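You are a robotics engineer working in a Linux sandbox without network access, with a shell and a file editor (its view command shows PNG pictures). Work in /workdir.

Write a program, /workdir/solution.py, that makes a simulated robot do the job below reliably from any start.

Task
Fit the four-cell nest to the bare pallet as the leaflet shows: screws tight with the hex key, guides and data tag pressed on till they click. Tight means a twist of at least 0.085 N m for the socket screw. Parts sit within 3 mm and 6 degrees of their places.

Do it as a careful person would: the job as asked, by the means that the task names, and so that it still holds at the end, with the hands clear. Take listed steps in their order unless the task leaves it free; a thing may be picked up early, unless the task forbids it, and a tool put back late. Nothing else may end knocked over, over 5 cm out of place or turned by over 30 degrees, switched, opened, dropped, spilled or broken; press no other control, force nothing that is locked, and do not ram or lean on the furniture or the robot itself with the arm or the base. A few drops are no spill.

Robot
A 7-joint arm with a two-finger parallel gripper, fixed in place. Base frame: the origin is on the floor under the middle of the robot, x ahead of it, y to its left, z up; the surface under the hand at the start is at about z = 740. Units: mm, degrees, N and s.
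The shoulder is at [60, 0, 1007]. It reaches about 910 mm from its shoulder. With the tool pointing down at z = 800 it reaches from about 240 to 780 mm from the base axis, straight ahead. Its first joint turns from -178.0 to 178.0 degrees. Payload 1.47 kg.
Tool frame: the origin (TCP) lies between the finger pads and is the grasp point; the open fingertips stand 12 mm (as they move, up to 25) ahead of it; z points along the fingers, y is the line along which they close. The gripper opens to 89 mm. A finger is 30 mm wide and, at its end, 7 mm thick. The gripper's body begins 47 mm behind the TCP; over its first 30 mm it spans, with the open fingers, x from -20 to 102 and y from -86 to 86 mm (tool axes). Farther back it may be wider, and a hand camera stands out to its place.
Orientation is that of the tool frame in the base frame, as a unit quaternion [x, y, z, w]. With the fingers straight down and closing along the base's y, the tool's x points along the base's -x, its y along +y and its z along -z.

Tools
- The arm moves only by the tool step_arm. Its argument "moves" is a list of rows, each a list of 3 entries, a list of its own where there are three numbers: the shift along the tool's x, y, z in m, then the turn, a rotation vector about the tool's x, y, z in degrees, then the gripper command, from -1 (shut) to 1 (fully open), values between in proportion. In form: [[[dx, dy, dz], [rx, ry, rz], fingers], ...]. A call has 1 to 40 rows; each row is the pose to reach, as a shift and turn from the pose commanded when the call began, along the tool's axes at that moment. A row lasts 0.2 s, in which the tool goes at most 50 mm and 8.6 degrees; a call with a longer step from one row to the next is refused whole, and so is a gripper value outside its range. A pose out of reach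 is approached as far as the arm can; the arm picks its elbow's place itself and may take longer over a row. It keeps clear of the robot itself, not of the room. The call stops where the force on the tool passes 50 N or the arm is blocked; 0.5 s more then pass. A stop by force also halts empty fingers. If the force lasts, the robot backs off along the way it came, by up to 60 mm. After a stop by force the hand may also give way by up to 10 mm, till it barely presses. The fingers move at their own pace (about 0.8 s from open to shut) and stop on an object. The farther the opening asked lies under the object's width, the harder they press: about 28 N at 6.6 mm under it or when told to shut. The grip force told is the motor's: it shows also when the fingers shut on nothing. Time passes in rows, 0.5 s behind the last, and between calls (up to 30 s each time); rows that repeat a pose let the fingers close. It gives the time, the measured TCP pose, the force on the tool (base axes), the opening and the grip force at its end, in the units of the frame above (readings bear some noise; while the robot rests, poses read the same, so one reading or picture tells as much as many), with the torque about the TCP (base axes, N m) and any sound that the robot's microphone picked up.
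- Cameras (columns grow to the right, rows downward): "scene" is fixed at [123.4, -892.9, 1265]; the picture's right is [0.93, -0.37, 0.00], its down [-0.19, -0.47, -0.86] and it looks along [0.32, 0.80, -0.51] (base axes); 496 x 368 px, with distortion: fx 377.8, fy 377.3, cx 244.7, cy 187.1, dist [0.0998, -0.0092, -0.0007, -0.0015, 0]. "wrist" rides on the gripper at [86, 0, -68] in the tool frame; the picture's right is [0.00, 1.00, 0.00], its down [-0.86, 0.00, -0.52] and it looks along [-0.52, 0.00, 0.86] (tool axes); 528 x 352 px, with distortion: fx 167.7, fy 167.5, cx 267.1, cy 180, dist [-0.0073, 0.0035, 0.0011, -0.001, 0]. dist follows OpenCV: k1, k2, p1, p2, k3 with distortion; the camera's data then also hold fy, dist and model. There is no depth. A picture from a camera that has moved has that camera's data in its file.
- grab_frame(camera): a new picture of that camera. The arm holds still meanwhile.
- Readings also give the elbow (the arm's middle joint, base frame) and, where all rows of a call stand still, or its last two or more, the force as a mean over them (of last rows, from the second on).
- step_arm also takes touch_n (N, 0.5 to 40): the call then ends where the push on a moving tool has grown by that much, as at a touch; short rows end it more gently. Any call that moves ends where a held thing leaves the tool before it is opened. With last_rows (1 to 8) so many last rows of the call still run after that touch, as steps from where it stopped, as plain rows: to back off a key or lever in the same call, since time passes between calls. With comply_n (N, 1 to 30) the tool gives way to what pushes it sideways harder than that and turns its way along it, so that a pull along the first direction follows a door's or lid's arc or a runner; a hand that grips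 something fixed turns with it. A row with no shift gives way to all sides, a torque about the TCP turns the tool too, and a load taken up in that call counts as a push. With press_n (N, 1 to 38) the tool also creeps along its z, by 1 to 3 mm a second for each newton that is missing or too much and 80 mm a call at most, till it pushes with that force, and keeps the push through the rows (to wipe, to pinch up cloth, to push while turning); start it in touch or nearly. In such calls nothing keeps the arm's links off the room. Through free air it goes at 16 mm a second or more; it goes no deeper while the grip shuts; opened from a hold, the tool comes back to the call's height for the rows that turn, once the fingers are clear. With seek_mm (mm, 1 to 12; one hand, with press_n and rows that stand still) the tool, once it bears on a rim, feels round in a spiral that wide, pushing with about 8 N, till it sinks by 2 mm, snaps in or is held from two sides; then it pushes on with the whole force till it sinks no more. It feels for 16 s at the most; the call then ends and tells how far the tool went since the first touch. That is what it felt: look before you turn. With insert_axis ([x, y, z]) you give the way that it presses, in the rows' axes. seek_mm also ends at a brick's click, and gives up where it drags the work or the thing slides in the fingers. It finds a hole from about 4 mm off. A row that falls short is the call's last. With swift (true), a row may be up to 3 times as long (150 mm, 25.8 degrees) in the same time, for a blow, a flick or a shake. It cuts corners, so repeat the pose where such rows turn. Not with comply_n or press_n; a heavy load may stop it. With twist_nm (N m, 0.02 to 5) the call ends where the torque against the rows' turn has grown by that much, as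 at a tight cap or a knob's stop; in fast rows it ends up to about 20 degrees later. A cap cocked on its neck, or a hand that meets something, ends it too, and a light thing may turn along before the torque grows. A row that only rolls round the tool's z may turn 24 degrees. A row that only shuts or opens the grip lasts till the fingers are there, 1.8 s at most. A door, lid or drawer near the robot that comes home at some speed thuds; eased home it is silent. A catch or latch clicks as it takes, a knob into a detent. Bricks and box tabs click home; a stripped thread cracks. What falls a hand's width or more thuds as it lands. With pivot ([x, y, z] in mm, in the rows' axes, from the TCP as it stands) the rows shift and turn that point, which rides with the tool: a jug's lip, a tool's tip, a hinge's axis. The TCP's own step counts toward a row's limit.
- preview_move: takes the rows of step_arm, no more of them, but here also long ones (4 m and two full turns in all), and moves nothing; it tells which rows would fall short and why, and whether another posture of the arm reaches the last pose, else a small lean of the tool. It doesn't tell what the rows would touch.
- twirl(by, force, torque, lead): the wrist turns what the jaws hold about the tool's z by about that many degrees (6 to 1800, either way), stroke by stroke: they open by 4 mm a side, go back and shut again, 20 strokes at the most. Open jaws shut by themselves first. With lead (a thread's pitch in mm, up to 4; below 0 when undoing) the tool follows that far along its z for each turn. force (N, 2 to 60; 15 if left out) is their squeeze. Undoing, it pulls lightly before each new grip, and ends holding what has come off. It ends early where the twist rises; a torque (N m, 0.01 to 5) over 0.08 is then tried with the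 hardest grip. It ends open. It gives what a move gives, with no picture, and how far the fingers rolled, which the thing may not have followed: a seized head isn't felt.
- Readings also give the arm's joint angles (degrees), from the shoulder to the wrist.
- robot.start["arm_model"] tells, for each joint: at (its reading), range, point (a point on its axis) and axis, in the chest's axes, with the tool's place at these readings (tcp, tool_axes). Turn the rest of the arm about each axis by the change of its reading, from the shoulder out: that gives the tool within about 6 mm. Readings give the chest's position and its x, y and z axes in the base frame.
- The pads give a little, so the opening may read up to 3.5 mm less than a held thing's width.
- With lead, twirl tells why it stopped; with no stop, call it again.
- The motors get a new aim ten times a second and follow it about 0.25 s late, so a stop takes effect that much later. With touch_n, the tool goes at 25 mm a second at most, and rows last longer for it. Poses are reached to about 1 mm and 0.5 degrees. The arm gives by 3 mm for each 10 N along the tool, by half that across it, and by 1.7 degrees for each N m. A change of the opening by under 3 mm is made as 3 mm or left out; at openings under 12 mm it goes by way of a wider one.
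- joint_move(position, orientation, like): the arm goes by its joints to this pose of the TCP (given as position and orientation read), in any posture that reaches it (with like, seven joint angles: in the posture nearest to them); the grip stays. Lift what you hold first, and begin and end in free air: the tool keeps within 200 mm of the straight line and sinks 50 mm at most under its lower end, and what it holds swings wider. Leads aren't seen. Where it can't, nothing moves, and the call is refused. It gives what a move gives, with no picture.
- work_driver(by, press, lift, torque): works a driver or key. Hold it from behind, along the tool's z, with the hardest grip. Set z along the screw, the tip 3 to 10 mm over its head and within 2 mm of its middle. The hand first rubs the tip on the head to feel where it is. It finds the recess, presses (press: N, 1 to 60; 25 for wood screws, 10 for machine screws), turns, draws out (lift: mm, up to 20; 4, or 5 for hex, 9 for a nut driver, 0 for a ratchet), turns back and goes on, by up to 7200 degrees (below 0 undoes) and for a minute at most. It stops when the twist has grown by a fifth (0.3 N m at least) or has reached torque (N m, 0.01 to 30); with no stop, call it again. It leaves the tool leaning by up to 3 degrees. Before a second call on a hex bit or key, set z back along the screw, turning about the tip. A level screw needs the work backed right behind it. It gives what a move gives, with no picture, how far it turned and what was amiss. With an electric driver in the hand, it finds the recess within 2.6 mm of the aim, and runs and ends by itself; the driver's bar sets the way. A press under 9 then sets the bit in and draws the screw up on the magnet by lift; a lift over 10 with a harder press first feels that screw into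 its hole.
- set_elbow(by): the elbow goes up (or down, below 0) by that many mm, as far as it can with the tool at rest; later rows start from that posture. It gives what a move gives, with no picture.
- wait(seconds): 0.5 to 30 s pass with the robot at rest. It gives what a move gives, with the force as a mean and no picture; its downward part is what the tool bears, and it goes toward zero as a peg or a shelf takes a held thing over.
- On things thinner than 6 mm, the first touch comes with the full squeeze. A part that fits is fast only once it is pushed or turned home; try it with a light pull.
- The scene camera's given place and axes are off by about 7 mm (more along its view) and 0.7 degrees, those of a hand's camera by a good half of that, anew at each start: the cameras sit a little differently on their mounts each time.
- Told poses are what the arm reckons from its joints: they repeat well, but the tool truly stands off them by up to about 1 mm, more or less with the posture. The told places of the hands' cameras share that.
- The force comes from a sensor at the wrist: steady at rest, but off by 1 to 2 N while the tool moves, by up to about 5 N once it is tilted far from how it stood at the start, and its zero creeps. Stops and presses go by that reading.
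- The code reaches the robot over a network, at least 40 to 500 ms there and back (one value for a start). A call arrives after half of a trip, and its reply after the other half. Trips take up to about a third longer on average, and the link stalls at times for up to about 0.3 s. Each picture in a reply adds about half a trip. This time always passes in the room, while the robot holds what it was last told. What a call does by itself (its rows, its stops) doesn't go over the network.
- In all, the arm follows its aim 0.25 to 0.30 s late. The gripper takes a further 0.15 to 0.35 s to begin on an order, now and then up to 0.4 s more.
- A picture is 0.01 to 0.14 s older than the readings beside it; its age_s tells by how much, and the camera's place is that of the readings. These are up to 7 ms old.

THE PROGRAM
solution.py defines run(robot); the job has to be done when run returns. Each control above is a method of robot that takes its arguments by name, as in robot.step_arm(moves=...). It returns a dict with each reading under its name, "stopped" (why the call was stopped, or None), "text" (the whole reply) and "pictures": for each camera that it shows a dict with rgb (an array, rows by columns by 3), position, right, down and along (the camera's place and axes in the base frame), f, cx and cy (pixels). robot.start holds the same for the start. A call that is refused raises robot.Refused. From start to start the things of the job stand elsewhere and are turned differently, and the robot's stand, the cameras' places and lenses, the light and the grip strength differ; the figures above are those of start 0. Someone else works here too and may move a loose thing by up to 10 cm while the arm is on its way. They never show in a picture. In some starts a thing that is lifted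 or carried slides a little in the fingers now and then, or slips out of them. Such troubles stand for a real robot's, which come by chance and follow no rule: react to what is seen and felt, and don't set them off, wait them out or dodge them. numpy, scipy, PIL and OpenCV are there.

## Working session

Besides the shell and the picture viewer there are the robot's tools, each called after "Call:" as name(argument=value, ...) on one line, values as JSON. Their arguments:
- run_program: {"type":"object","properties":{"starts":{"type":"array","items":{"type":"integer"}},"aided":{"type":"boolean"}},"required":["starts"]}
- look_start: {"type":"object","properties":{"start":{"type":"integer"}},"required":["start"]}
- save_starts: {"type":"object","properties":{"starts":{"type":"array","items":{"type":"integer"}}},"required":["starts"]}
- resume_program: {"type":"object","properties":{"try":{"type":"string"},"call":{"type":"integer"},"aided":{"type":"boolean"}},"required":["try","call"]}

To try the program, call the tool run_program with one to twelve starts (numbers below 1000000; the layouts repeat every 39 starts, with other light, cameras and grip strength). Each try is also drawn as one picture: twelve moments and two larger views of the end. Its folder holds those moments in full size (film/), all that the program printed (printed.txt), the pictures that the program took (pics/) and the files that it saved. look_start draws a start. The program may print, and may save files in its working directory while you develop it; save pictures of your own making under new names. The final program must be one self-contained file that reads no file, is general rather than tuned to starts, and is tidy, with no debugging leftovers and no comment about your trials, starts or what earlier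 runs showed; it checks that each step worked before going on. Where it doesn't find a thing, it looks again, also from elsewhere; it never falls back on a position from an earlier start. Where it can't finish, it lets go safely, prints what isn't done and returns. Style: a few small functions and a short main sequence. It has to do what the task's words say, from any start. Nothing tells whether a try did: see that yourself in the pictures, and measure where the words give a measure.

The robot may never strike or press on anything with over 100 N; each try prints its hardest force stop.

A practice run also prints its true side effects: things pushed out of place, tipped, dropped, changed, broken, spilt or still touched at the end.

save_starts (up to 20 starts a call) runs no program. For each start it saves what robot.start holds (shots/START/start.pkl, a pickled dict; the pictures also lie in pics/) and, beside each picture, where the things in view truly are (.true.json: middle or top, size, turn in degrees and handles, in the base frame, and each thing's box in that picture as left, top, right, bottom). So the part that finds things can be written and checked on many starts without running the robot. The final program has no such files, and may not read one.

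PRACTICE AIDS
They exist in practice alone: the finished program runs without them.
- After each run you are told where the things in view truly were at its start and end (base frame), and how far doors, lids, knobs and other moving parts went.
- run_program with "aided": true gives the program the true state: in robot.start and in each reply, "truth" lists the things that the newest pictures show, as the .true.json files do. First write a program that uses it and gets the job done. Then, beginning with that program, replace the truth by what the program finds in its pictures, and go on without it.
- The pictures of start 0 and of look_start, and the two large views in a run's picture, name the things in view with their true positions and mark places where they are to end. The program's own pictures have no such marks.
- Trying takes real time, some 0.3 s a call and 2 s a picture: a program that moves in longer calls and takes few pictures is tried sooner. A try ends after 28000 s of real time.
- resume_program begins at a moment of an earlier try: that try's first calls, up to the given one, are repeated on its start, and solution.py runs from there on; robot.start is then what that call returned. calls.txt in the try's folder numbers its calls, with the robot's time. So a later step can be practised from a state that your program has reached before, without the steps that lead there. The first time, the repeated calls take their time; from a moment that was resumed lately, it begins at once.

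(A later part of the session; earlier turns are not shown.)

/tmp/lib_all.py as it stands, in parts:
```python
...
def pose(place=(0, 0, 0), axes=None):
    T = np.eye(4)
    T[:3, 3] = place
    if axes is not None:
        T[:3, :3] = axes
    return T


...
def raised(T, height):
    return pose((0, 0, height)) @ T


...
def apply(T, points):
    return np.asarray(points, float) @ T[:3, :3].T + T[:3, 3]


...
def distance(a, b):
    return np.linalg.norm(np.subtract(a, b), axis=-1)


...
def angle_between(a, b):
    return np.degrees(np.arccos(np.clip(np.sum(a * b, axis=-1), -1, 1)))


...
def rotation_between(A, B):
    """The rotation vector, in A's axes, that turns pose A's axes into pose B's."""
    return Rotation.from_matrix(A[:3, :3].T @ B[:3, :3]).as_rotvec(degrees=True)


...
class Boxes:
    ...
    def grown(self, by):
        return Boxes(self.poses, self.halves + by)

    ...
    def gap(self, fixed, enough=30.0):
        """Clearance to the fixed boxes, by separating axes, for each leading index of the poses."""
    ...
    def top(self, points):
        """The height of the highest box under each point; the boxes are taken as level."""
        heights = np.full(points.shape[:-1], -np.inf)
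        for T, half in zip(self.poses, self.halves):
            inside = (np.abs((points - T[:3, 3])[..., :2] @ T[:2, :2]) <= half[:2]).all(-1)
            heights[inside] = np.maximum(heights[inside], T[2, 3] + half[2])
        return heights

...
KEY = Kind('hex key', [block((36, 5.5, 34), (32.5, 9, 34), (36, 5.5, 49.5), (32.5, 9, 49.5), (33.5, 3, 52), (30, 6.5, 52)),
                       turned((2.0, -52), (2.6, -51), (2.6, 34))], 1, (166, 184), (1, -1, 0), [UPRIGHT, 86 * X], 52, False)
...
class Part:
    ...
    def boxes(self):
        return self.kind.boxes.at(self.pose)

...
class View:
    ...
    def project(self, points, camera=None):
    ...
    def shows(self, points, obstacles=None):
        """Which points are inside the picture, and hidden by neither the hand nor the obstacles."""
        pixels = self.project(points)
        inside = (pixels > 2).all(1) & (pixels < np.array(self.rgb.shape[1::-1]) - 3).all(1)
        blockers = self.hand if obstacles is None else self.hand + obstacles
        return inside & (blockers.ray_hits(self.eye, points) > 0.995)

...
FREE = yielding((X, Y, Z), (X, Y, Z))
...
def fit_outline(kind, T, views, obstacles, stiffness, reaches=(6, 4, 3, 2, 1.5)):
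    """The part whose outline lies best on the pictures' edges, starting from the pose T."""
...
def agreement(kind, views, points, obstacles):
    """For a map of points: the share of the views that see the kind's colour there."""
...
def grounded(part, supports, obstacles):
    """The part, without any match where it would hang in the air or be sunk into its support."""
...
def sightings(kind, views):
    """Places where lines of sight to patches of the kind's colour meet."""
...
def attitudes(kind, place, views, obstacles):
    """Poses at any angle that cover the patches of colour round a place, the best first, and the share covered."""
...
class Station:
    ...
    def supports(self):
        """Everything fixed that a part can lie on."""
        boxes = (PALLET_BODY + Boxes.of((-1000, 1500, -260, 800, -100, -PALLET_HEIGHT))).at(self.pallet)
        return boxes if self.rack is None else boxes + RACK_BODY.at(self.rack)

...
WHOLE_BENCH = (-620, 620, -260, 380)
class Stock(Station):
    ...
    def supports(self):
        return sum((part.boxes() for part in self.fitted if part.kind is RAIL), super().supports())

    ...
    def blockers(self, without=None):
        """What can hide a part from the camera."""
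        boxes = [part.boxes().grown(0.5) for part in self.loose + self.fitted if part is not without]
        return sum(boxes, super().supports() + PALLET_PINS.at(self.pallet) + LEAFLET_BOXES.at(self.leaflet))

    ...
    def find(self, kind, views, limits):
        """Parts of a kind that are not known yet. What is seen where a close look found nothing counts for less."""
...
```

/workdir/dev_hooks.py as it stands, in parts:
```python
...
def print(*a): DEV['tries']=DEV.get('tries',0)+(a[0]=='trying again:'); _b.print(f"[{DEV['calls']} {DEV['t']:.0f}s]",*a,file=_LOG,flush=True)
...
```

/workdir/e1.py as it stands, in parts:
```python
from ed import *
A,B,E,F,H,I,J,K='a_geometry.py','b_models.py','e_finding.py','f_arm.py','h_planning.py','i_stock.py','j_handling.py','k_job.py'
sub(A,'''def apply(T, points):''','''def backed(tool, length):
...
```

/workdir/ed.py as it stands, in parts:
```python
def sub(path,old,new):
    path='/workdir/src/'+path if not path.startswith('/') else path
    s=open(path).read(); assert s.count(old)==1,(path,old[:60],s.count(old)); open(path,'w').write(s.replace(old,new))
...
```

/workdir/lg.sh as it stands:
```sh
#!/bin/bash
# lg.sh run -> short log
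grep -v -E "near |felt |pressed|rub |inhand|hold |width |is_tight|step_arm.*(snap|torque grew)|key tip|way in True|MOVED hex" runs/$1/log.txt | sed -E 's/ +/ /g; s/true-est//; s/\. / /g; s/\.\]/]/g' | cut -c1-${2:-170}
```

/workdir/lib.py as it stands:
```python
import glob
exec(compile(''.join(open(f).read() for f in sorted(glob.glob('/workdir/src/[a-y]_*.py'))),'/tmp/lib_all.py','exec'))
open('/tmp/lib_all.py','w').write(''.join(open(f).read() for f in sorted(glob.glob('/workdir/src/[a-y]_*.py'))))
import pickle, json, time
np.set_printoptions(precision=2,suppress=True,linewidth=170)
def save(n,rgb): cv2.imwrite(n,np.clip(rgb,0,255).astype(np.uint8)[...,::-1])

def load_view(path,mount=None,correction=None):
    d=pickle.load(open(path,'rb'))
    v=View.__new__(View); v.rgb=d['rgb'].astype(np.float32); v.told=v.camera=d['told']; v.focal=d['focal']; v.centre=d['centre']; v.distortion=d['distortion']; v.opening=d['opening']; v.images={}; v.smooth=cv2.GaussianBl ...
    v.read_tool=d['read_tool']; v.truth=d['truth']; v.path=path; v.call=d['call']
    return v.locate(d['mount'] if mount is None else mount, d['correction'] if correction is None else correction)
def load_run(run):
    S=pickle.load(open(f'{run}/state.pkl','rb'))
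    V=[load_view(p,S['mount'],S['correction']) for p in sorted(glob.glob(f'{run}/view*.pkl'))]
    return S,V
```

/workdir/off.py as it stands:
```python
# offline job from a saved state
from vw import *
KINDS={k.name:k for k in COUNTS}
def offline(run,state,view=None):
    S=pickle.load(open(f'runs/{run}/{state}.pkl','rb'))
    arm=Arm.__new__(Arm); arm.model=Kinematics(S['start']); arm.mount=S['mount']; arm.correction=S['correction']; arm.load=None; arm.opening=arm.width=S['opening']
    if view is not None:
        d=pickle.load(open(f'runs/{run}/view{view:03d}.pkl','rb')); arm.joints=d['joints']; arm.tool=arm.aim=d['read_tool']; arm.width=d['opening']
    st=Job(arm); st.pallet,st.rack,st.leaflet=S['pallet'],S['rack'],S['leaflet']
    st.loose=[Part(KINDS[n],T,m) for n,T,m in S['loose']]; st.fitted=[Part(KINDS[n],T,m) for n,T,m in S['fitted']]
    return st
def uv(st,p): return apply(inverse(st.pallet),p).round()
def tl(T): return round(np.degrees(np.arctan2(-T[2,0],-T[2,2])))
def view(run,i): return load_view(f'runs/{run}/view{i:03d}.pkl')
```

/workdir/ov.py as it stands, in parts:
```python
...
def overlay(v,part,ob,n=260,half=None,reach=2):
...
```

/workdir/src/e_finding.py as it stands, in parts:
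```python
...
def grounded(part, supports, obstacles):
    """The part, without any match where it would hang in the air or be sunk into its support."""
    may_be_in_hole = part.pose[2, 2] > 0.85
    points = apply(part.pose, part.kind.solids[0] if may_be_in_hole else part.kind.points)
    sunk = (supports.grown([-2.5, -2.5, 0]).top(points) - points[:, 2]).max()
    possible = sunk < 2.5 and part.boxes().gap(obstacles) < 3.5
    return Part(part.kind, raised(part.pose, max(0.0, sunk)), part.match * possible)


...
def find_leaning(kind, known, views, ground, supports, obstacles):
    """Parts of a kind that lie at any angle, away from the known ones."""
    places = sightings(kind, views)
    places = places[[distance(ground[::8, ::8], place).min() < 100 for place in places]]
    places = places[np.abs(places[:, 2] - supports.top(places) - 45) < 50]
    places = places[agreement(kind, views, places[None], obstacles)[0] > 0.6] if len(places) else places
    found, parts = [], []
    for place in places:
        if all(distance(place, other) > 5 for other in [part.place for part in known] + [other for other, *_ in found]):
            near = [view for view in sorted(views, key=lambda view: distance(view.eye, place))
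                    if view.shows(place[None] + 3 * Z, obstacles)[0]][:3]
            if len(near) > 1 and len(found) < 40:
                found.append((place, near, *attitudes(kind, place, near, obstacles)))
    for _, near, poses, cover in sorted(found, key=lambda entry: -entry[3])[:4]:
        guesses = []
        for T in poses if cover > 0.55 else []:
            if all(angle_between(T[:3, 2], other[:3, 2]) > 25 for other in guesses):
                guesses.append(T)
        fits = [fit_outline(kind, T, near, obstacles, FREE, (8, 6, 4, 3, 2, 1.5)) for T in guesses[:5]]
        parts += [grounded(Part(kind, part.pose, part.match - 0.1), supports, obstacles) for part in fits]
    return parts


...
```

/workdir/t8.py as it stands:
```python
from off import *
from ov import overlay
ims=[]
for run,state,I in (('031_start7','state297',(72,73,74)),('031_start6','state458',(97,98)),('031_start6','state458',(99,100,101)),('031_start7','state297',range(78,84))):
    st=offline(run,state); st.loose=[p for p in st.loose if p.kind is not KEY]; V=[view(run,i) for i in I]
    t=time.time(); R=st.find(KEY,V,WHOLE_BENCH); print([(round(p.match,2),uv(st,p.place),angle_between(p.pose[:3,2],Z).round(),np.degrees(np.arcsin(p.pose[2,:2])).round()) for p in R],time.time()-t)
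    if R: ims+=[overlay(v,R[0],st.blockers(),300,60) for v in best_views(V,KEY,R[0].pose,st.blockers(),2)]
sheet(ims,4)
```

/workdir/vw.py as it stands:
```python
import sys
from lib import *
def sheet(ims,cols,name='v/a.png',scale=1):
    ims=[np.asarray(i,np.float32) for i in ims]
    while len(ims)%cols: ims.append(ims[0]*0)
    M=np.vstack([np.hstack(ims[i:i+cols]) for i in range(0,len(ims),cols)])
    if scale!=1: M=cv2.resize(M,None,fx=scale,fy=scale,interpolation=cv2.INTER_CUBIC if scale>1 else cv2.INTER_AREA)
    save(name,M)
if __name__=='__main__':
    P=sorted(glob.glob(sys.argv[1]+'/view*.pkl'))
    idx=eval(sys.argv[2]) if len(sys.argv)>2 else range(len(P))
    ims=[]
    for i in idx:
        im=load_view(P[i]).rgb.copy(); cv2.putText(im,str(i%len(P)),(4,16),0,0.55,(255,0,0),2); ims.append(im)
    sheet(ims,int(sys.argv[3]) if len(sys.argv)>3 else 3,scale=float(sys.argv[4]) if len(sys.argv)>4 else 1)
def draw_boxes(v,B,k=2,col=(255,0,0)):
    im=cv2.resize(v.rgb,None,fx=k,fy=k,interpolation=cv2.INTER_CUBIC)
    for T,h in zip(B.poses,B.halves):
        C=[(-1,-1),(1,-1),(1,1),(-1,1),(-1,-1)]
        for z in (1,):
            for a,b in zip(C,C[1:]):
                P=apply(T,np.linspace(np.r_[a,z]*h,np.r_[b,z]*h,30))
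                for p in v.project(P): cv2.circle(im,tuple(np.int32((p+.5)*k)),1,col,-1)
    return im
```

```bash
cd /workdir && cat src/k_job.py src/z_main.py; cat build.sh dev_hooks.py dev_trace.py exp_full.py world.py
```

```text
# ---------------------------------------------------------------- the job

ATTEMPTS = 12
SCREW_RISE = 5.0        # how far a screw stands up before it is turned in
KEY_REACH = 98.0        # from the TCP to the tip of the held key
KEY_PRESS = 5.2         # N
TIGHT = 0.15            # N m
FIRST_ROLL = -160.0     # the wrist's angle at the start of a stroke
STROKE = np.r_[0, 0, 0, np.linspace(0, 307, 14)]    # five flats of the key, and its play in the socket
STROKES = 28
SOCKET_AIMS = [apply(turn(Z * side), (reach, 0, 0)) for reach, sides in
               ((0, [0, 0]), (1.2, [0, 120, 240, 60, 180, 300]), (0, [0]), (2.2, range(30, 360, 45))) for side in sides]
STAGING_SPOTS = [(-165, -70), (-165, 70), (150, -85), (150, 85)]
SPARE_SPOTS = [(x, y) for x in (-290, -370) for y in (-130, -40, 50)] + [(x, -185) for x in range(-200, 401, 100)]


@dataclass(eq=False)
class Slot:
    """A place where a part belongs."""
    kind: Kind
    pose: np.ndarray
    entry: float            # how far above it the part meets its holes or pins
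    needs_click: bool = False

    def goals(self):
        """Poses to let the part go in, and their costs; a screw may slide down the rest of the way."""
        heights = {0: 0.0, 7: 0.2, 11: 0.5, 15: 1.2} if self.kind is SCREW else {0: 0.0}
        poses = [alike(self.kind, raised(self.pose, height)) for height in heights]
        return np.vstack(poses), np.repeat(list(heights.values()), len(poses[0]))

    def holds(self, part):
        """Whether the part sits in the slot; the key may lean and spin a little."""
        foot = (0, 0, self.kind.points[:, 2].min())
        lean, spin = (angle_between(part.pose[:3, i], self.pose[:3, i]) for i in (2, 0))
        spin = 0 if self.kind.is_round else min(spin, 180 - spin) / (3 if self.kind is KEY else 1)
        return (part.kind is self.kind and part.match > 0.45 and max(lean, spin) < 5.5
                and distance(apply(part.pose, foot), apply(self.pose, foot)) < 2.2)


class Job(Handler):

    def slots(self, kind, spots, level, entry, needs_click=False):
        return [Slot(kind, self.pallet @ pose((x, y, level + kind.seat)), entry, needs_click) for x, y in spots]

    def persist(self, step, *arguments):
        """Repeat a step till it tells that it is done."""
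        for _ in range(ATTEMPTS):
            try:
                if step(*arguments):
                    return
            except Trouble as trouble:
                print('trying again:', trouble)
                self.recover(trouble)
        raise Stuck('many attempts have failed')

    def put_back(self):
        """Lay a part that is still held down where it came from."""
        if self.arm.load is not None:
            self.lay_down(self.taken_by.start, self.taken_by.joints[0])

    def recover(self, trouble):
        """Get the hand clear and empty, and find what has been dropped."""
        arm = self.arm
        for _ in range(0 if self.leaflet is None else 2):
            try:
                place = arm.tool[:3, 3]
                if arm.clearance(arm.joints[None], self.obstacles())[0] < 20:
                    arm.rise(APPROACH, stride=15)
                if isinstance(trouble, Dropped):
                    self.look_for_missing(place)
                return self.put_back()
            except Trouble as further:
                print('while recovering:', further)
                trouble = further

    def withdraw(self):
        """Put down what is still held, or failing that let go of it just over the bench, and take the hand away."""
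        arm = self.arm
        with contextlib.suppress(Trouble):
            self.put_back()
        with contextlib.suppress(Trouble):
            if arm.load is not None:
                arm.move(raised(arm.aim, self.bench_top - arm.aim[2, 3]), stride=10, touch=3)
                self.let_go()
        with contextlib.suppress(Trouble):
            arm.rise(100)

    def resting_poses(self, part, spots):
        """Poses in which the part can be laid down on those of the spots that are free."""
        places = apply(self.pallet, [(x, y, 0) for x, y in spots])
        places[:, 2] = self.supports().top(places)
        reach = part.kind.size / 2 + 12
        room = Boxes.of((-reach, reach, -reach, reach, 1.5, 50))
        frames = [pose(place, self.pallet[:3, :3]) for place in places]
        frames = [T for T in frames if room.at(T).gap(self.obstacles(part)) > 0.5]
        rests = [rest for rest in part.kind.rests if rest[2, 2] > -0.5 and not (part.kind is KEY and rest[2, 2] > 0.5)]
        return np.reshape([alike(part.kind, T @ turn(Z * yaw) @ rest, 180)
                           for T in frames for yaw in range(0, 360, 30) for rest in rests], (-1, 4, 4))

    def plan(self, part, goals, **options):
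        return plan_move(self.arm.model, part.kind, (alike(part.kind, part.pose), 0), goals, self.scene(part), **options)

    def move_part(self, part, plan):
        self.take(part, plan)
        self.lay_down(plan.goal, plan.joints[1])

    def stage(self, part, slot):
        """Lay the part down so that it can be taken to its slot from there. Returns whether there was a way."""
        poses = self.resting_poses(part, STAGING_SPOTS + SPARE_SPOTS[:3])
        plan = self.plan(part, (poses, 0), firm=False) if len(poses) else None
        for _ in range(3 if plan else 0):
            onward = plan_move(self.arm.model, part.kind, (poses, 0), slot.goals(), self.scene(part))
            better = onward and self.plan(part, (alike(part.kind, onward.start), 0), firm=False)
            if onward is None or better:
                plan = better or plan
                break
            poses = poses[np.abs(poses[:, 2, :3] @ onward.start[2, :3]) < 0.9]
            if not len(poses):
                break
        if plan:
            self.move_part(part, plan)
        return plan is not None

    def clear_away(self, part):
        """Move a part that is in the way to a spare spot. Returns whether there was a way."""
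        if part.kind is KEY:
            holes = [self.rack @ pose((x, y, 0)) @ KEY_STAND for x, y, _, radius in RACK_DOTS if radius < 3.5]
            self.persist(self.advance, Slot(KEY, holes[1], 14))
            return True
        part = self.inspect(part)
        poses = self.resting_poses(part, SPARE_SPOTS)
        plan = self.plan(part, (poses, 0), firm=False) if len(poses) else None
        if plan:
            self.move_part(part, plan)
        return plan is not None

    def rearrange(self, part, slot):
        """Do one thing towards being able to take the part to its slot."""
        if self.stage(part, slot):
            return
        push = plan_push(self.arm.model, part, heading(self.pallet[:3, 0]), self.scene(part))
        if push is not None:
            return self.shove(part, push)
        neighbours = [(other.boxes().gap(part.boxes(), 90.0), other) for other in self.loose if other is not part]
        for gap, other in sorted(neighbours, key=lambda pair: pair[0]):
            if gap < 90 and self.clear_away(other):
                return
        raise Trouble(f'there is no way to take the {part.kind.name}')

    def choose(self, slot):
        """The loose part that is easiest to take to the slot."""
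        parts = [part for part in self.loose if part.kind is slot.kind]
        best, limit = parts[np.random.randint(len(parts))], np.inf
        for part in parts if len(parts) > 1 else []:
            plan = self.plan(part, slot.goals(), limit=limit)
            if plan is not None:
                best, limit = part, plan.cost
        return best

    def advance(self, slot):
        """Do one thing towards filling the slot. Returns whether it is filled."""
        kind = slot.kind
        self.put_back()
        for part in self.loose:
            if slot.holds(part):
                return self.settle_in(slot, part)
        room = kind.boxes.at(slot.pose).grown(2) + kind.boxes.at(raised(slot.pose, slot.entry)).grown(2)
        for part in self.loose:
            if part.kind is not kind and part.boxes().gap(room) < 0:
                self.clear_away(part)
                return False
        if not any(part.kind is kind for part in self.loose):
            self.look_for_missing(slot.pose[:3, 3], kind)
            return False
        in_slot = [part for part in self.loose if part.kind is kind and part.boxes().gap(room) < 0]
        part = self.inspect(in_slot[0] if in_slot else self.choose(slot))
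        plan = self.plan(part, slot.goals())
        if plan is None:
            self.rearrange(part, slot)
            return False
        self.take(part, plan)
        clicks = self.arm.clicks
        if not self.insert(plan.goal, plan.joints[1], slot.entry - (plan.goal[2, 3] - slot.pose[2, 3])):
            raise Trouble(f'the {kind.name} does not go in')
        slot.needs_click &= self.arm.clicks == clicks
        self.let_go()
        return self.settle_in(slot, None)

    def settle_in(self, slot, known):
        """See that the part sits in the slot, and press it home where it has to click."""
        arm = self.arm
        part = Part(slot.kind, slot.pose)
        self.loose = [other for other in self.loose if other is not known] + [part]
        if slot.needs_click:
            clicks = arm.clicks
            self.press_home(part, 35)
            slot.needs_click = arm.clicks == clicks
        seen = self.fit_near(part, [arm.look()])
        if not slot.holds(seen):
            seen = self.fit_near(part, self.close_views(part.place, self.obstacles(), self.blockers(part)))
        if not slot.holds(seen):
            self.look_round(part.place, self.blockers(part))
            return False
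        if slot.kind is KEY:
            part.pose = seen.pose
        elif not slot.needs_click:
            self.loose.remove(part)
            self.fitted.append(part)
        return not slot.needs_click

    def fit(self, slot):
        self.persist(self.advance, slot)

    def key_stand(self):
        return Slot(KEY, self.rack @ KEY_STAND, STAND_DEPTH)

    def take_key(self):
        """Take the key from its stand, deep in the fingers and in line with them."""
        stand = self.key_stand()
        if not any(stand.holds(part) for part in self.loose):
            self.fit(stand)
        key = self.inspect(next(part for part in self.loose if part.kind is KEY))
        if not stand.holds(key):
            raise Trouble('the key is not in its stand')
        holds = np.array([pose((0, 0, KEY_TIP[2] + KEY_REACH)) @ tool_axes(side) for side in (0, 180)])
        joints, strain = self.arm.model.solve(raised(key.pose @ holds, APPROACH))
        i = np.argmin(strain + self.scene(key).penalty(hand_boxes(18, 33), key.pose @ holds))
        self.take(key, Plan(0, 18, 33, key.pose, stand.pose, holds[i], (joints[i], joints[i]), True))
        self.taken_by.start = stand.pose

    def key_tip(self):
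        """Where the tip of the held key is in the tool's frame. A key that has shifted much has to be taken anew."""
        self.check_hold()
        tip = apply(self.arm.load.pose, KEY_TIP)
        if abs(tip[0]) > 5 or not -6 < tip[2] - KEY_REACH < 9:
            raise Trouble('the key has shifted in the fingers')
        return tip

    def is_tight(self, tip, free_twist):
        """Turn the key on slowly and read the twist, then ease it."""
        arm = self.arm
        for _ in range(4):
            arm.rub([arm.aim @ turn(Z * roll) for roll in (4, 8, 9, 9)], KEY_PRESS, pivot=tip.tolist())
            twist = arm.twist - free_twist
            if twist > TIGHT:
                break
        for _ in range(8):
            if arm.twist - free_twist > 0.03:
                arm.move(arm.aim @ turn(-Z * 4))
        return twist > TIGHT

    def tighten(self, slot):
        """Turn the screw of a slot in with the key, stroke by stroke, till it is tight."""
        arm = self.arm
        if arm.load is None:
            self.take_key()
        over = pose(apply(slot.pose, (0, 0, 17)) + KEY_REACH * Z) @ tool_axes(0)
        (joints,), _ = arm.model.solve(raised(over, 30))
        over, joints[6] = over @ turn(Z * (FIRST_ROLL - joints[6])), FIRST_ROLL
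        self.hover(over, joints, 30)
        free_twist, aims, lowest = arm.twist, itertools.cycle(SOCKET_AIMS), np.inf
        aim = next(aims)
        for count in range(STROKES):
            tip = self.key_tip()
            on_head = pose(aim) @ over @ pose(KEY_REACH * Z - tip)
            arm.move(raised(on_head, 3), stride=10)
            stopped = arm.rub([arm.aim @ turn(Z * roll) for roll in STROKE], KEY_PRESS, twist_nm=TIGHT, pivot=tip.tolist())
            tight = stopped and self.is_tight(tip, free_twist)
            height = arm.tool[2, 3] - on_head[2, 3]
            arm.move(raised(arm.aim, 6), raised(arm.aim, 30 - height), stride=10)
            if tight:
                screw = min(self.fitted, key=lambda part: distance(part.place, slot.pose[:3, 3]))
                screw.pose = raised(slot.pose, -SCREW_RISE)
                return True
            if count >= 5 and height > lowest - 0.3:
                aim = next(aims)
            lowest = min(lowest, height) if count >= 4 else np.inf
            arm.swing(joints, raised(over, 30))
        raise Trouble('the screw does not get tight')


def steps(job):
    """The leaflet's steps in their order: what each is called, the job's method for it and what that works on."""
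    rails = job.slots(RAIL, RAIL_PLACES, 0, 12)
    screws = job.slots(SCREW, SCREW_HOLES, RAIL_HEIGHT + SCREW_RISE, 23)
    rest = (job.slots(GUIDE, GUIDE_PLACES, 0, 10, needs_click=True) + job.slots(POST, POST_HOLES, RAIL_HEIGHT, 12)
            + job.slots(PEG, [FOUR_CELL_HOLE], 0, 12) + job.slots(TAG, [TAG_STUD], 0, 8, needs_click=True))
    return ([(f'fit a {slot.kind.name}', job.advance, slot) for slot in rails + screws]
            + [('tighten a screw', job.tighten, slot) for slot in screws]
            + [('put the key back', job.advance, job.key_stand())]
            + [(f'fit a {slot.kind.name}', job.advance, slot) for slot in rest])


def run(robot):
    job, left = Job(Arm(robot)), None
    try:
        job.persist(job.set_up)
        left = steps(job)
        while left:
            job.persist(*left[0][1:])
            left.pop(0)
        print('the nest is fitted')
    except Stuck as reason:
        print(f'{reason}; not done:', 'all of the job' if left is None else ', '.join(name for name, *_ in left))
    job.withdraw()
#!/bin/bash
# build.sh [exp file]  -> dev build ; build.sh final -> clean build
cd /workdir
if [ "$1" = final ]; then cat src/[a-z]_*.py > solution.py
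else cat src/[a-z]_*.py dev_hooks.py $@ > solution.py; fi
python3 -m py_compile solution.py && wc -l solution.py
# ================= DEV HOOKS
import pickle, time as _time, builtins as _b, sys as _sys
np.set_printoptions(precision=2,suppress=True,linewidth=220)
_LOG=open('log.txt','w'); DEV={'views':0,'truth':{},'t':0.0,'calls':0}
class Watchdog(BaseException): pass
def print(*a): DEV['tries']=DEV.get('tries',0)+(a[0]=='trying again:'); _b.print(f"[{DEV['calls']} {DEV['t']:.0f}s]",*a,file=_LOG,flush=True)
_STD=('time_s','position','orientation','wrist_force','moment','width','grasp_force','joint angles','elbow','chest position','chest axes',"joints allow a turn about the tool's z of",'mean force','stops so far')
class Spy:
    def __init__(s,robot): s.r=robot; s.start=robot.start; s.Refused=robot.Refused; s.note(robot.start)
    def note(s,r):
        if 'time_s' in r: DEV['t']=r['time_s']
        if r.get('truth'):
            DEV['last_truth']=r['truth']
            for t in r['truth']:
                if t['name'] in('leaflet','hex key','bare pallet'):
                    o=DEV.get('T'+t['name']); DEV['T'+t['name']]=t
                    if o and t['name']!='hex key' and distance(o['centre'],t['centre'])>1.1 or o and t['name']=='hex key' and t['centre'][2]<798 and (distance(o['centre'],t['centre'])>2.5 or abs(o['yaw']-t['yaw'])>4): print('    MOVED',t['name'],o['centre'],o['yaw'],'->',t['centre'],t['yaw'],t['tilt'])
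            for t in r['truth']: DEV['truth'][(t['name'],tuple(t['centre']))]=t
    def __getattr__(s,n):
        f=getattr(s.r,n)
        def g(**k):
            r=f(**k); s.note(r); DEV['calls']+=1
            if DEV['t']>DEV.get('limit',2400) or DEV.get('tries',0)>DEV.get('maxtries',12): print('WATCHDOG'); raise Watchdog
            if n not in('grab_frame',):
                extra=[x.split('; the commanded')[0].replace('the force on the tool changed by as much as was asked','touch') for x in r['text'].split('\n') if x.split(':')[0] not in _STD and x!='every row is in reach']
                extra=[x for x in extra if not x.endswith(': touch')]
                if extra or DEV.get('verbose'): print('    ',n,{a:b for a,b in k.items() if a in('touch_n','press_n','seek_mm','by','torque')},r.get('position'),'F',r.get('wrist_force'),'w',r.get('width'),extra)
            return r
        return g
_look=Arm.look
def _dev_look(self):
    v=_look(self); v.index=DEV['views']; DEV['views']+=1
    pickle.dump(dict(rgb=v.rgb.astype(np.uint8),told=v.told,focal=v.focal,centre=v.centre,distortion=v.distortion,opening=v.opening,mount=self.mount,correction=self.correction,read_tool=self.tool,truth=DEV.get('last_truth'),call=DEV['calls'],joints=self.joints),open(f'view{v.index:03d}.pkl','wb'))
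    return v
Arm.look=_dev_look
KINDS={k.name:k for k in COUNTS}
def dump_state(st,robot,name):
    arm=st.arm; P=lambda L:[(p.kind.name,p.pose,p.match) for p in L]
    pickle.dump(dict(pallet=st.pallet,rack=st.rack,leaflet=st.leaflet,mount=arm.mount,correction=arm.correction,first=0,loose=P(st.loose),fitted=P(st.fitted),calls=DEV['calls'],opening=arm.opening,truth=list(DEV['truth'].values()),start={k:v for k,v in robot.start.items() if k!='pictures'}),open(name,'wb'))
def restore(robot,path,cls):
    S=pickle.load(open(path,'rb')); now=robot.start
    pic=dict(rgb=np.zeros((4,4,3)),right=X,down=Y,along=Z,position=X,f=1,cx=1,cy=1)
    robot.start={**S['start'],**{k:v for k,v in now.items() if k!='pictures'},'pictures':{'wrist':pic},'arm_model':S['start']['arm_model']}
    arm=Arm(robot); arm.mount=S['mount']; arm.correction=S['correction']; arm.opening=S['opening']; st=cls(arm)
    st.pallet,st.rack,st.leaflet=S['pallet'],S['rack'],S['leaflet']
    st.loose=[Part(KINDS[n],T,m) for n,T,m in S['loose']]; st.fitted=[Part(KINDS[n],T,m) for n,T,m in S['fitted']]
    DEV['calls']=S['calls']
    return st
TNAME={'rail':'nest rail','screw':'socket screw'}
def vs_truth(kind,T,tag='',tool=None):
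    TT=[t for t in DEV.get('last_truth',[]) if t['name']==TNAME.get(kind.name,kind.name)]
    if not TT: return
    t=min(TT,key=lambda t:distance(t['centre'],T[:3,3]))
    print('   ',tag,kind.name,'true-est',t['centre']-T[:3,3],'tilt',t['tilt'],round(angle_between(T[:3,2],Z),1),'yaw',t['yaw'],round(heading(T[:3,0]),1),'' if tool is None else ('in tool',((t['centre']-T[:3,3])@tool[:3,:3]).round(1)))

def uv(st,p): return apply(inverse(st.pallet),p).round()
def tl(T): return round(np.degrees(np.arctan2(-T[2,0],-T[2,2])))
def wrap(cls,name,before=None,after=None):
    f=getattr(cls,name)
    def g(self,*a,**k):
        if before: before(self,*a,**k)
        r=f(self,*a,**k)
        if after: after(self,r,*a,**k)
        return r
    g.__name__=name; setattr(cls,name,g)
def _snap(s,r,step,slot=None):
    if slot is None: return
    DEV.pop('drive',None); dump_state(s,s.arm.robot,f"state{DEV['calls']}.pkl"); vs_truth(slot.kind,slot.pose,'DONE')
wrap(Job,'persist',lambda s,step,slot=None:print('===',step.__name__,*(() if slot is None else (slot.kind.name,uv(s,slot.pose[:3,3])))),_snap)
wrap(Job,'set_up',None,lambda s,r:(dump_state(s,s.arm.robot,'state.pkl'),print('set up',[(p.kind.name[-5:],uv(s,p.place).tolist(),round(p.match,2)) for p in s.loose],'MISSING',{k.name:s.missing(k) for k in COUNTS if s.missing(k)})))
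wrap(Job,'take',lambda s,p,pl:print('take',p.kind.name,uv(s,p.place),'m%.2f'%p.match,'cost %.1f'%pl.cost,'w',pl.width,pl.opening,'tilts',tl(pl.start@pl.hold),tl(pl.goal@pl.hold),'to',uv(s,pl.goal[:3,3]),'view',DEV['views']),lambda s,r,p,pl:print('   width',s.arm.width))
wrap(Job,'shove',lambda s,p,pu:print('SHOVE',p.kind.name,uv(s,p.place),uv(s,pu.end[:3,3])-uv(s,pu.start[:3,3]),pu.on_shank,pu.opening,tl(pu.start)))
wrap(Job,'clear_away',lambda s,p:print('CLEAR',p.kind.name,uv(s,p.place)))
wrap(Job,'look_for_missing',lambda s,*a:print('LOOK FOR',{k.name:s.missing(k) for k in COUNTS if s.missing(k)},'view',DEV['views']),lambda s,r,*a:print('   still missing',{k.name:s.missing(k) for k in COUNTS if s.missing(k)}))
wrap(Job,'fit_near',None,lambda s,r,p,V,*a:print('    near',V[0].index,(r.place-p.place).round(1),'m%.2f'%r.match))
wrap(Job,'feel_down',None,lambda s,r,*a:print('    felt',r if r is None else round(r,1)))
wrap(Arm,'press',lambda s,*a,**k:DEV.update(p0=s.tool[:3,3].copy()),lambda s,r,*a,**k:print('    pressed',a,k,(s.tool[:3,3]-DEV['p0']).round(1),s.force))
def _hold(st):
    arm=st.arm; DEV['load0']=arm.load.pose.copy()
    if arm.load.kind is KEY: return
    v=arm.look(); T=v.tool@arm.load.pose; vs_truth(arm.load.kind,T,'hold',v.tool)
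    v.hand=v.hand.grown(-1.5)
    f=fit_rail(T,[v],st.blockers()) if arm.load.kind is RAIL else fit_outline(arm.load.kind,T,[v],st.blockers(),FREE*20,(3,2,1.5))
    print('    inhand fit',v.index,((f.place-T[:3,3])@v.tool[:3,:3]).round(1),rotation_between(T,f.pose).round(1),round(f.match,2),'tilt',tl(v.tool))
    pickle.dump(dict(kind=arm.load.kind.name,load=arm.load.pose,pick=st.taken_by.start@st.taken_by.hold),open(f'hold{v.index:03d}.pkl','wb'))
def _held(st,r):
    arm=st.arm
    if arm.load.kind is KEY and 'drive' not in DEV: print('    key tip in tool',apply(arm.load.pose,KEY_TIP).round(1)); vs_truth(KEY,arm.tool@arm.load.pose,'hold',arm.tool)
wrap(Job,'check_hold',_hold,_held)
wrap(Job,'find_way_in',None,lambda s,r:print('    way in',r))
wrap(Job,'put_back',lambda s:s.arm.load is not None and (print('PUT BACK'),DEV.pop('drive',0)))

def _rub(s,r,tools,force,**k):
    if s.load is not None and s.load.kind is KEY and 'drive' in DEV: print('    rub',len(tools),force,'e',apply(s.load.pose,KEY_TIP).round(1),'hover',DEV['hov'],'aim',(apply(tools[0]@s.load.pose,KEY_TIP)-DEV['drive']).round(1),'end',(apply(s.tool@s.load.pose,KEY_TIP)-DEV['drive']).round(1),s.force,s.twist,bool(r))
wrap(Arm,'rub',lambda s,*a,**k:s.load is not None and DEV.update(hov=(apply(s.tool@s.load.pose,KEY_TIP)-DEV.get('drive',0)).round(1)),_rub)
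wrap(Job,'tighten',lambda s,p:DEV.update(drive0=apply(p.pose,(0,0,17))))
wrap(Job,'key_tip',lambda s:DEV.update(drive=DEV['drive0']))
wrap(Job,'is_tight',None,lambda s,r,t,f:print('    is_tight',r,'eased to',s.arm.twist,'free',f))
_run=run
def run(robot):
    try: _run(Spy(robot))
    except Watchdog: pass
# offline worlds from the saved starts' truth
from off import *
_S=pickle.load(open('runs/031_start8/state.pkl','rb'))
_t=[t for t in _S['truth'] if t['name']=='leaflet'][0]
LEAF=inverse(pose(_t['centre'])@turn(Z*_t['yaw']))@_S['leaflet']
NAMES={'nest rail':RAIL,'socket screw':SCREW,'side guide':GUIDE,'stop post':POST,'coding peg':PEG,'data tag':TAG}
def things(n):
    T={}
    for c in ('scene','wrist'):
        for t in json.load(open(f'shots/{n}/pics/000_{c}.true.json'))['things']: T[(t['name'],tuple(t['centre']))]=t
    return list(T.values())
def world(n,sign=1):
    S=pickle.load(open(f'shots/{n}/start.pkl','rb')); T=things(n)
    arm=Arm.__new__(Arm); arm.model=Kinematics(S); arm.load=None; arm.opening=arm.width=FULL_OPENING; arm.joints=np.array(S['joint angles']); arm.mount=_S['mount']
    st=Job(arm); get=lambda name:[t for t in T if t['name']==name]
    if get('bare pallet'): p=get('bare pallet')[0]; st.pallet=pose((*p['centre'][:2],770))@turn(Z*p['yaw'])
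    else: k=get('hex key')[0]; st.pallet=pose((*k['centre'][:2],770))@turn(Z*(k['yaw']-90))@pose((-390,-30,0))
    st.rack=st.pallet@pose((390,30,-30))
    L=get('leaflet'); st.leaflet=pose(L[0]['centre'])@turn(Z*L[0]['yaw'])@LEAF if L else st.pallet@pose((0,200,-30))
    st.loose=[Part(KEY,st.rack@KEY_STAND)]
    for t in T:
        if t['name'] in NAMES:
            k=NAMES[t['name']]; P=pose(t['centre'])@turn(Z*(t['yaw']+(180 if sign<0 and k is SCREW else 0)))@turn(X*t['tilt'])
            pts=apply(P,k.points)
            if k is SCREW and t['tilt']>60: P=raised(P,(st.supports().top(pts)-pts[:,2]).max())
            st.loose.append(Part(k,P))
    return st,bool(L)
if __name__=='__main__':
    for n in range(39):
        st,l=world(n); print(n,st.pallet[:2,3],round(heading(st.pallet[:3,0])),'leaf',uv(st,st.leaflet[:3,3])[:2] if l else None,[uv(st,p.place).astype(int).tolist() for p in st.loose if p.kind is SCREW])
```

```bash
cd /workdir && cat > t9.py <<'EOF'
from off import *
from ov import overlay
run,state='031_start6','state458'
st=offline(run,state); st.loose=[p for p in st.loose if p.kind is not KEY]
V=[view(run,i) for i in (97,98)]
K=st.find(KEY,V,WHOLE_BENCH)[0]; print(uv(st,K.place),K.match); hm=apply(K.pose,(0,0,43)); print('handle',uv(st,hm))
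V=[view(run,i) for i in (99,100,101)]
ob=st.blockers(); sup=st.supports()
P=sightings(KEY,V); print([(uv(st,p),round(distance(p,hm),1)) for p in P])
print(agreement(KEY,V,P[None],ob))
for p in P:
    if distance(p,hm)<30:
        near=[v for v in V if v.shows(p[None]+3*Z,ob)[0]]
        poses,cover=attitudes(KEY,p,near,ob); print(len(near),cover,[round(np.linalg.norm(rotation_between(T,K.pose))) for T in poses[:20]])
f=fit_outline(KEY,K.pose,V,ob,FREE); print(f.match,uv(st,f.place),grounded(f,sup,ob).match)
sheet([overlay(v,K,ob,300,80) for v in V],3)
EOF
python3 t9.py; cat ov.py; cat ed.py
```

```text
[430. -81.  -6.] 0.7707192639041389
handle [409. -48.  12.]
[(array([411., -52.,  18.]), np.float64(7.0)), (array([408.,  -8.,  68.]), np.float64(68.6)), (array([403., -10.,  79.]), np.float64(76.2)), (array([421., -53.,  -7.]), np.float64(23.6)), (array([412., -52.,  15.]), np.float64(5.6)), (array([409., -52.,  13.]), np.float64(4.7))]
[[0.91 0.3  0.3  0.3  0.91 0.91]]
3 0.61467296 [35, 178, 73, 167, 69, 169, 148, 171, 14, 177, 78, 166, 172, 171, 178, 155, 176, 166, 175, 38]
3 0.56925905 [152, 157, 170, 103, 155, 131, 102, 179, 136, 151, 152, 69, 147, 134, 152, 78, 138, 115, 138, 129]
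3 0.627681 [35, 169, 73, 178, 152, 69, 171, 177, 171, 167, 172, 14, 78, 176, 148, 38, 166, 178, 174, 166]
3 0.6124802 [175, 178, 35, 167, 168, 73, 178, 176, 25, 175, 39, 169, 180, 155, 166, 31, 171, 163, 33, 148]
0.7725652466285834 [429. -81.  -8.] 0.0
from t2 import *
def overlay(v,part,ob,n=260,half=None,reach=2):
    half=half or part.kind.size*0.75+6
    c=v.project(part.place); s=max(distance(v.project(part.place+a),c) for a in(X,Y,Z)); h=half*s; k=n/(2*h)
    M=np.array([[k,0,n/2-k*c[0]],[0,k,n/2-k*c[1]]])
    im=cv2.warpAffine(v.rgb,M,(n,n),flags=cv2.INTER_CUBIC)
    pts,nr=outline(v,part.kind,part.pose,ob)
    if len(pts)>=12:
        _,off,cl,_=edges(v,part.kind,part.pose,ob,reach); px=v.project(pts)
        for p,nn,o,c_ in zip(px,nr,off,cl):
            cv2.circle(im,tuple(np.int32(M@[*p,1]+.5)),1,(255,0,0),-1)
            if c_>.3: cv2.circle(im,tuple(np.int32(M@[*(p+nn*o),1]+.5)),1,(255,255,255),-1)
    cv2.putText(im,f'{part.match:.2f} {s:.1f}',(3,14),0,.45,(255,255,0),1)
    return im
def tpose(t): return pose(t['centre'])@turn(Z*t['yaw'])@turn(X*t['tilt'])
if __name__=='__main__':
    ims=[]
    S,V=load_run('runs/009_start0'); V=V[S['first']:]; st=station(S); ob=st.supports()
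    for kind,i in((GUIDE,1),(POST,0),(TAG,0),(KEY,0)):
        t=[t for t in S['truth'] if t['name']==kind.name][i]; T=tpose(t)
        W=best_views(V,kind,T,ob,5); p=fit_outline(kind,T,W,ob,RESTING)
        ims+=[overlay(v,p,ob) for v in W]
    sheet(ims,5)
def sub(path,old,new):
    path='/workdir/src/'+path if not path.startswith('/') else path
    s=open(path).read(); assert s.count(old)==1,(path,old[:60],s.count(old)); open(path,'w').write(s.replace(old,new))
def between(path,a,b,new):
    """replace from the start of a up to the start of b"""
    path='/workdir/src/'+path if not path.startswith('/') else path
    s=open(path).read(); assert s.count(a)==1,(a,s.count(a)); i=s.index(a); j=s.index(b,i+1) if b else len(s); open(path,'w').write(s[:i]+new+s[j:])
```

```bash
cd /workdir && cat >> t9.py <<'EOF'
for part in (K,f):
    pts=apply(part.pose,KEY.points); d=(sup.grown([-2.5,-2.5,0]).top(pts)-pts[:,2]); print(d.max(),KEY.points[d.argmax()],uv(st,pts[d.argmax()]),part.boxes().gap(ob), part.pose[2,:3])
import json
print(open('runs/031_start6/printed.txt').read()[-600:])
EOF
python3 t9.py | tail -12; ls runs/031_start6 | grep -v "^view\|^state\|^hold"
```

```text
[430. -81.  -6.] 0.7707192639041389
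handle [409. -48.  12.]
[(array([411., -52.,  18.]), np.float64(7.0)), (array([408.,  -8.,  68.]), np.float64(68.6)), (array([403., -10.,  79.]), np.float64(76.2)), (array([421., -53.,  -7.]), np.float64(23.6)), (array([412., -52.,  15.]), np.float64(5.6)), (array([409., -52.,  13.]), np.float64(4.7))]
[[0.91 0.3  0.3  0.3  0.91 0.91]]
3 0.61467296 [35, 178, 73, 167, 69, 169, 148, 171, 14, 177, 78, 166, 172, 171, 178, 155, 176, 166, 175, 38]
3 0.56925905 [152, 157, 170, 103, 155, 131, 102, 179, 136, 151, 152, 69, 147, 134, 152, 78, 138, 115, 138, 129]
3 0.627681 [35, 169, 73, 178, 152, 69, 171, 177, 171, 167, 172, 14, 78, 176, 148, 38, 166, 178, 174, 166]
3 0.6124802 [175, 178, 35, 167, 168, 73, 178, 176, 25, 175, 39, 169, 180, 155, 166, 31, 171, 163, 33, 148]
0.7725652466285834 [429. -81.  -8.] 0.0
0.0 [  2.6   0.  -51. ] [ 454. -119.  -30.] -0.4425003124717861 [-0.9  -0.01  0.43]
3.027581727114807 [  2.6   0.  -51. ] [ 452. -119.  -33.] -3.4733865144473803 [-0.9  -0.    0.45]

calls.txt
film
film.png
log.txt
pics
printed.txt
solution.py
```

View /workdir/v/a.png

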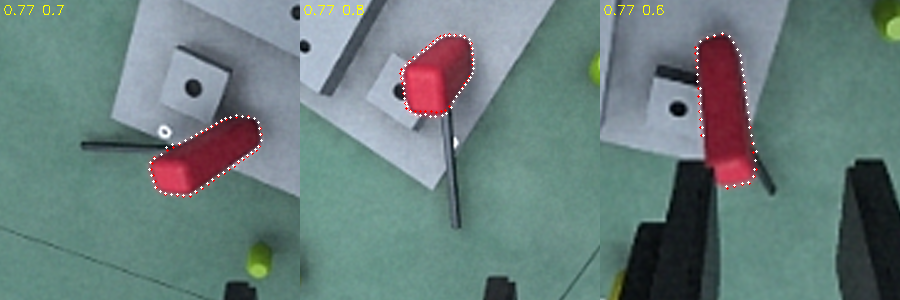

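```bash
cd /workdir && python3 - <<'EOF'
from ed import *
sub('e_finding.py','''    possible = sunk < 2.5 and part.boxes().gap(obstacles) < 3.5
    return Part(part.kind, raised(part.pose, max(0.0, sunk)), part.match * possible)
''','''    slack = 4.0 * (part.kind is KEY)
    possible = sunk < 2.5 + slack and part.boxes().gap(obstacles) < 3.5 + slack
    return Part(part.kind, raised(part.pose, max(0.0, sunk - slack)), part.match * possible)
''')
sub('e_finding.py','''            if all(angle_between(T[:3, 2], other[:3, 2]) > 25 for other in guesses):
                guesses.append(T)
        fits = [fit_outline(kind, T, near, obstacles, FREE, (8, 6, 4, 3, 2, 1.5)) for T in guesses[:5]]
''','''            if all(T[:3, 2] @ other[:3, 2] < 0.9 or not kind.is_round and abs(T[:3, 0] @ other[:3, 0]) < 0.85 for other in guesses):
                guesses.append(T)
        fits = [fit_outline(kind, T, near, obstacles, FREE, (8, 6, 4, 3, 2, 1.5)) for T in guesses[:7]]
''')
EOF
python3 t8.py
```

```text
[(np.float64(0.76), array([226.,  81.,   6.]), np.float64(47.0), array([47.,  0.]))] 2.429312229156494
[(np.float64(0.77), array([430., -81.,  -7.]), np.float64(65.0), array([-65.,  -0.]))] 1.7122151851654053
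[(np.float64(0.67), array([429., -81.,  -8.]), np.float64(64.0), array([64.,  0.]))] 2.5305137634277344
[(np.float64(0.61), array([226.,  81.,   7.]), np.float64(48.0), array([-48.,   0.]))] 3.197939395904541
```

```bash
cd /workdir && ./lg.sh 031_start1 150 | head -70; ls runs/031_start1/state*; cat vw.py
```

```text
[0 0s] === set_up
[33 54s] set up [('rail', [-268.0, 100.0, -18.0], np.float64(1.0)), ('rail', [-409.0, 42.0, -18.0], np.float64(1.0)), ('x key', [390.0, 30.0, 26.0], n
[33 54s] === advance rail [ 0 45 11]
[37 87s] take rail [-268 100 -19] m1.00 cost 0.9 w 28 43 tilts 0 0 to [ 0 45 11] view 16
[56 115s] DONE rail  [1.28 0.25 0.26] tilt 0 0.0 yaw -90.0 -90.1 
[56 115s] === advance rail [ 0 -45 11]
[60 122s] take rail [-408 43 -19] m1.00 cost 1.0 w 28 43 tilts 0 0 to [ 0 -45 11] view 21
[69 138s] joint_move {} [604.3, 169.6, 837.4] F [1.0, -5.7, 0.7] w 0.0 ['stopped: the held thing left the tool']
[69 138s] trying again: it slipped out of the fingers
[69 138s] LOOK FOR {'rail': 1} view 22
[75 146s] still missing {}
[79 158s] SHOVE rail [-261 60 -13] [-15 -36 0] False 0 0
[96 194s] SHOVE rail [-262 64 -14] [-10 -10 0] False 0 0
[108 214s] SHOVE rail [-262 57 -14] [-15 -36 0] False 0 0
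[124 247s] SHOVE rail [-262 64 -15] [-10 -10 0] False 0 0
[136 268s] SHOVE rail [-262 55 -15] [-15 -36 0] False 0 0
[152 302s] SHOVE rail [-262 64 -14] [-11 -10 0] False 0 0
[164 322s] SHOVE rail [-262 62 -14] [ 0 39 0] False 0 0
[176 345s] SHOVE rail [-262 99 -14] [-15 -36 0] False 0 -25
[194 380s] SHOVE rail [-262 101 -13] [-15 -36 0] False 0 -25
[212 410s] SHOVE rail [-262 102 -13] [ 0 -39 0] False 0 25
[225 434s] SHOVE rail [-263 62 -13] [ 0 39 0] False 0 0
[229 442s] trying again: something is in the way of the fingers
[230 443s] many attempts have failed; not done: fit a rail, fit a screw, fit a screw, fit a screw, fit a screw, tighten a screw, tighten a screw, tigh
runs/031_start1/state.pkl
runs/031_start1/state56.pkl
import sys
from lib import *
def sheet(ims,cols,name='v/a.png',scale=1):
    ims=[np.asarray(i,np.float32) for i in ims]
    while len(ims)%cols: ims.append(ims[0]*0)
    M=np.vstack([np.hstack(ims[i:i+cols]) for i in range(0,len(ims),cols)])
    if scale!=1: M=cv2.resize(M,None,fx=scale,fy=scale,interpolation=cv2.INTER_CUBIC if scale>1 else cv2.INTER_AREA)
    save(name,M)
if __name__=='__main__':
    P=sorted(glob.glob(sys.argv[1]+'/view*.pkl'))
    idx=eval(sys.argv[2]) if len(sys.argv)>2 else range(len(P))
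    ims=[]
    for i in idx:
        im=load_view(P[i]).rgb.copy(); cv2.putText(im,str(i%len(P)),(4,16),0,0.55,(255,0,0),2); ims.append(im)
    sheet(ims,int(sys.argv[3]) if len(sys.argv)>3 else 3,scale=float(sys.argv[4]) if len(sys.argv)>4 else 1)
def draw_boxes(v,B,k=2,col=(255,0,0)):
    im=cv2.resize(v.rgb,None,fx=k,fy=k,interpolation=cv2.INTER_CUBIC)
    for T,h in zip(B.poses,B.halves):
        C=[(-1,-1),(1,-1),(1,1),(-1,1),(-1,-1)]
        for z in (1,):
            for a,b in zip(C,C[1:]):
                P=apply(T,np.linspace(np.r_[a,z]*h,np.r_[b,z]*h,30))
                for p in v.project(P): cv2.circle(im,tuple(np.int32((p+.5)*k)),1,col,-1)
    return im
```

```bash
cd /workdir && cat > t10.py <<'EOF'
from off import *
st=offline('031_start1','state56')
ims=[]
c=apply(st.pallet,(-262,62,-16))
for i in (22,23,24,25,26,27,28,29):
    v=view('031_start1',i); p=v.project(c); h=110; n=330; k=n/(2*h)
    M=np.array([[k,0,n/2-k*p[0]],[0,k,n/2-k*p[1]]]); im=cv2.warpAffine(v.rgb,M,(n,n),flags=cv2.INTER_CUBIC); cv2.putText(im,str(i),(3,14),0,.5,(255,255,0),1); ims.append(im)
sheet(ims,4)
EOF
python3 t10.py
```

```text
(no output)
```

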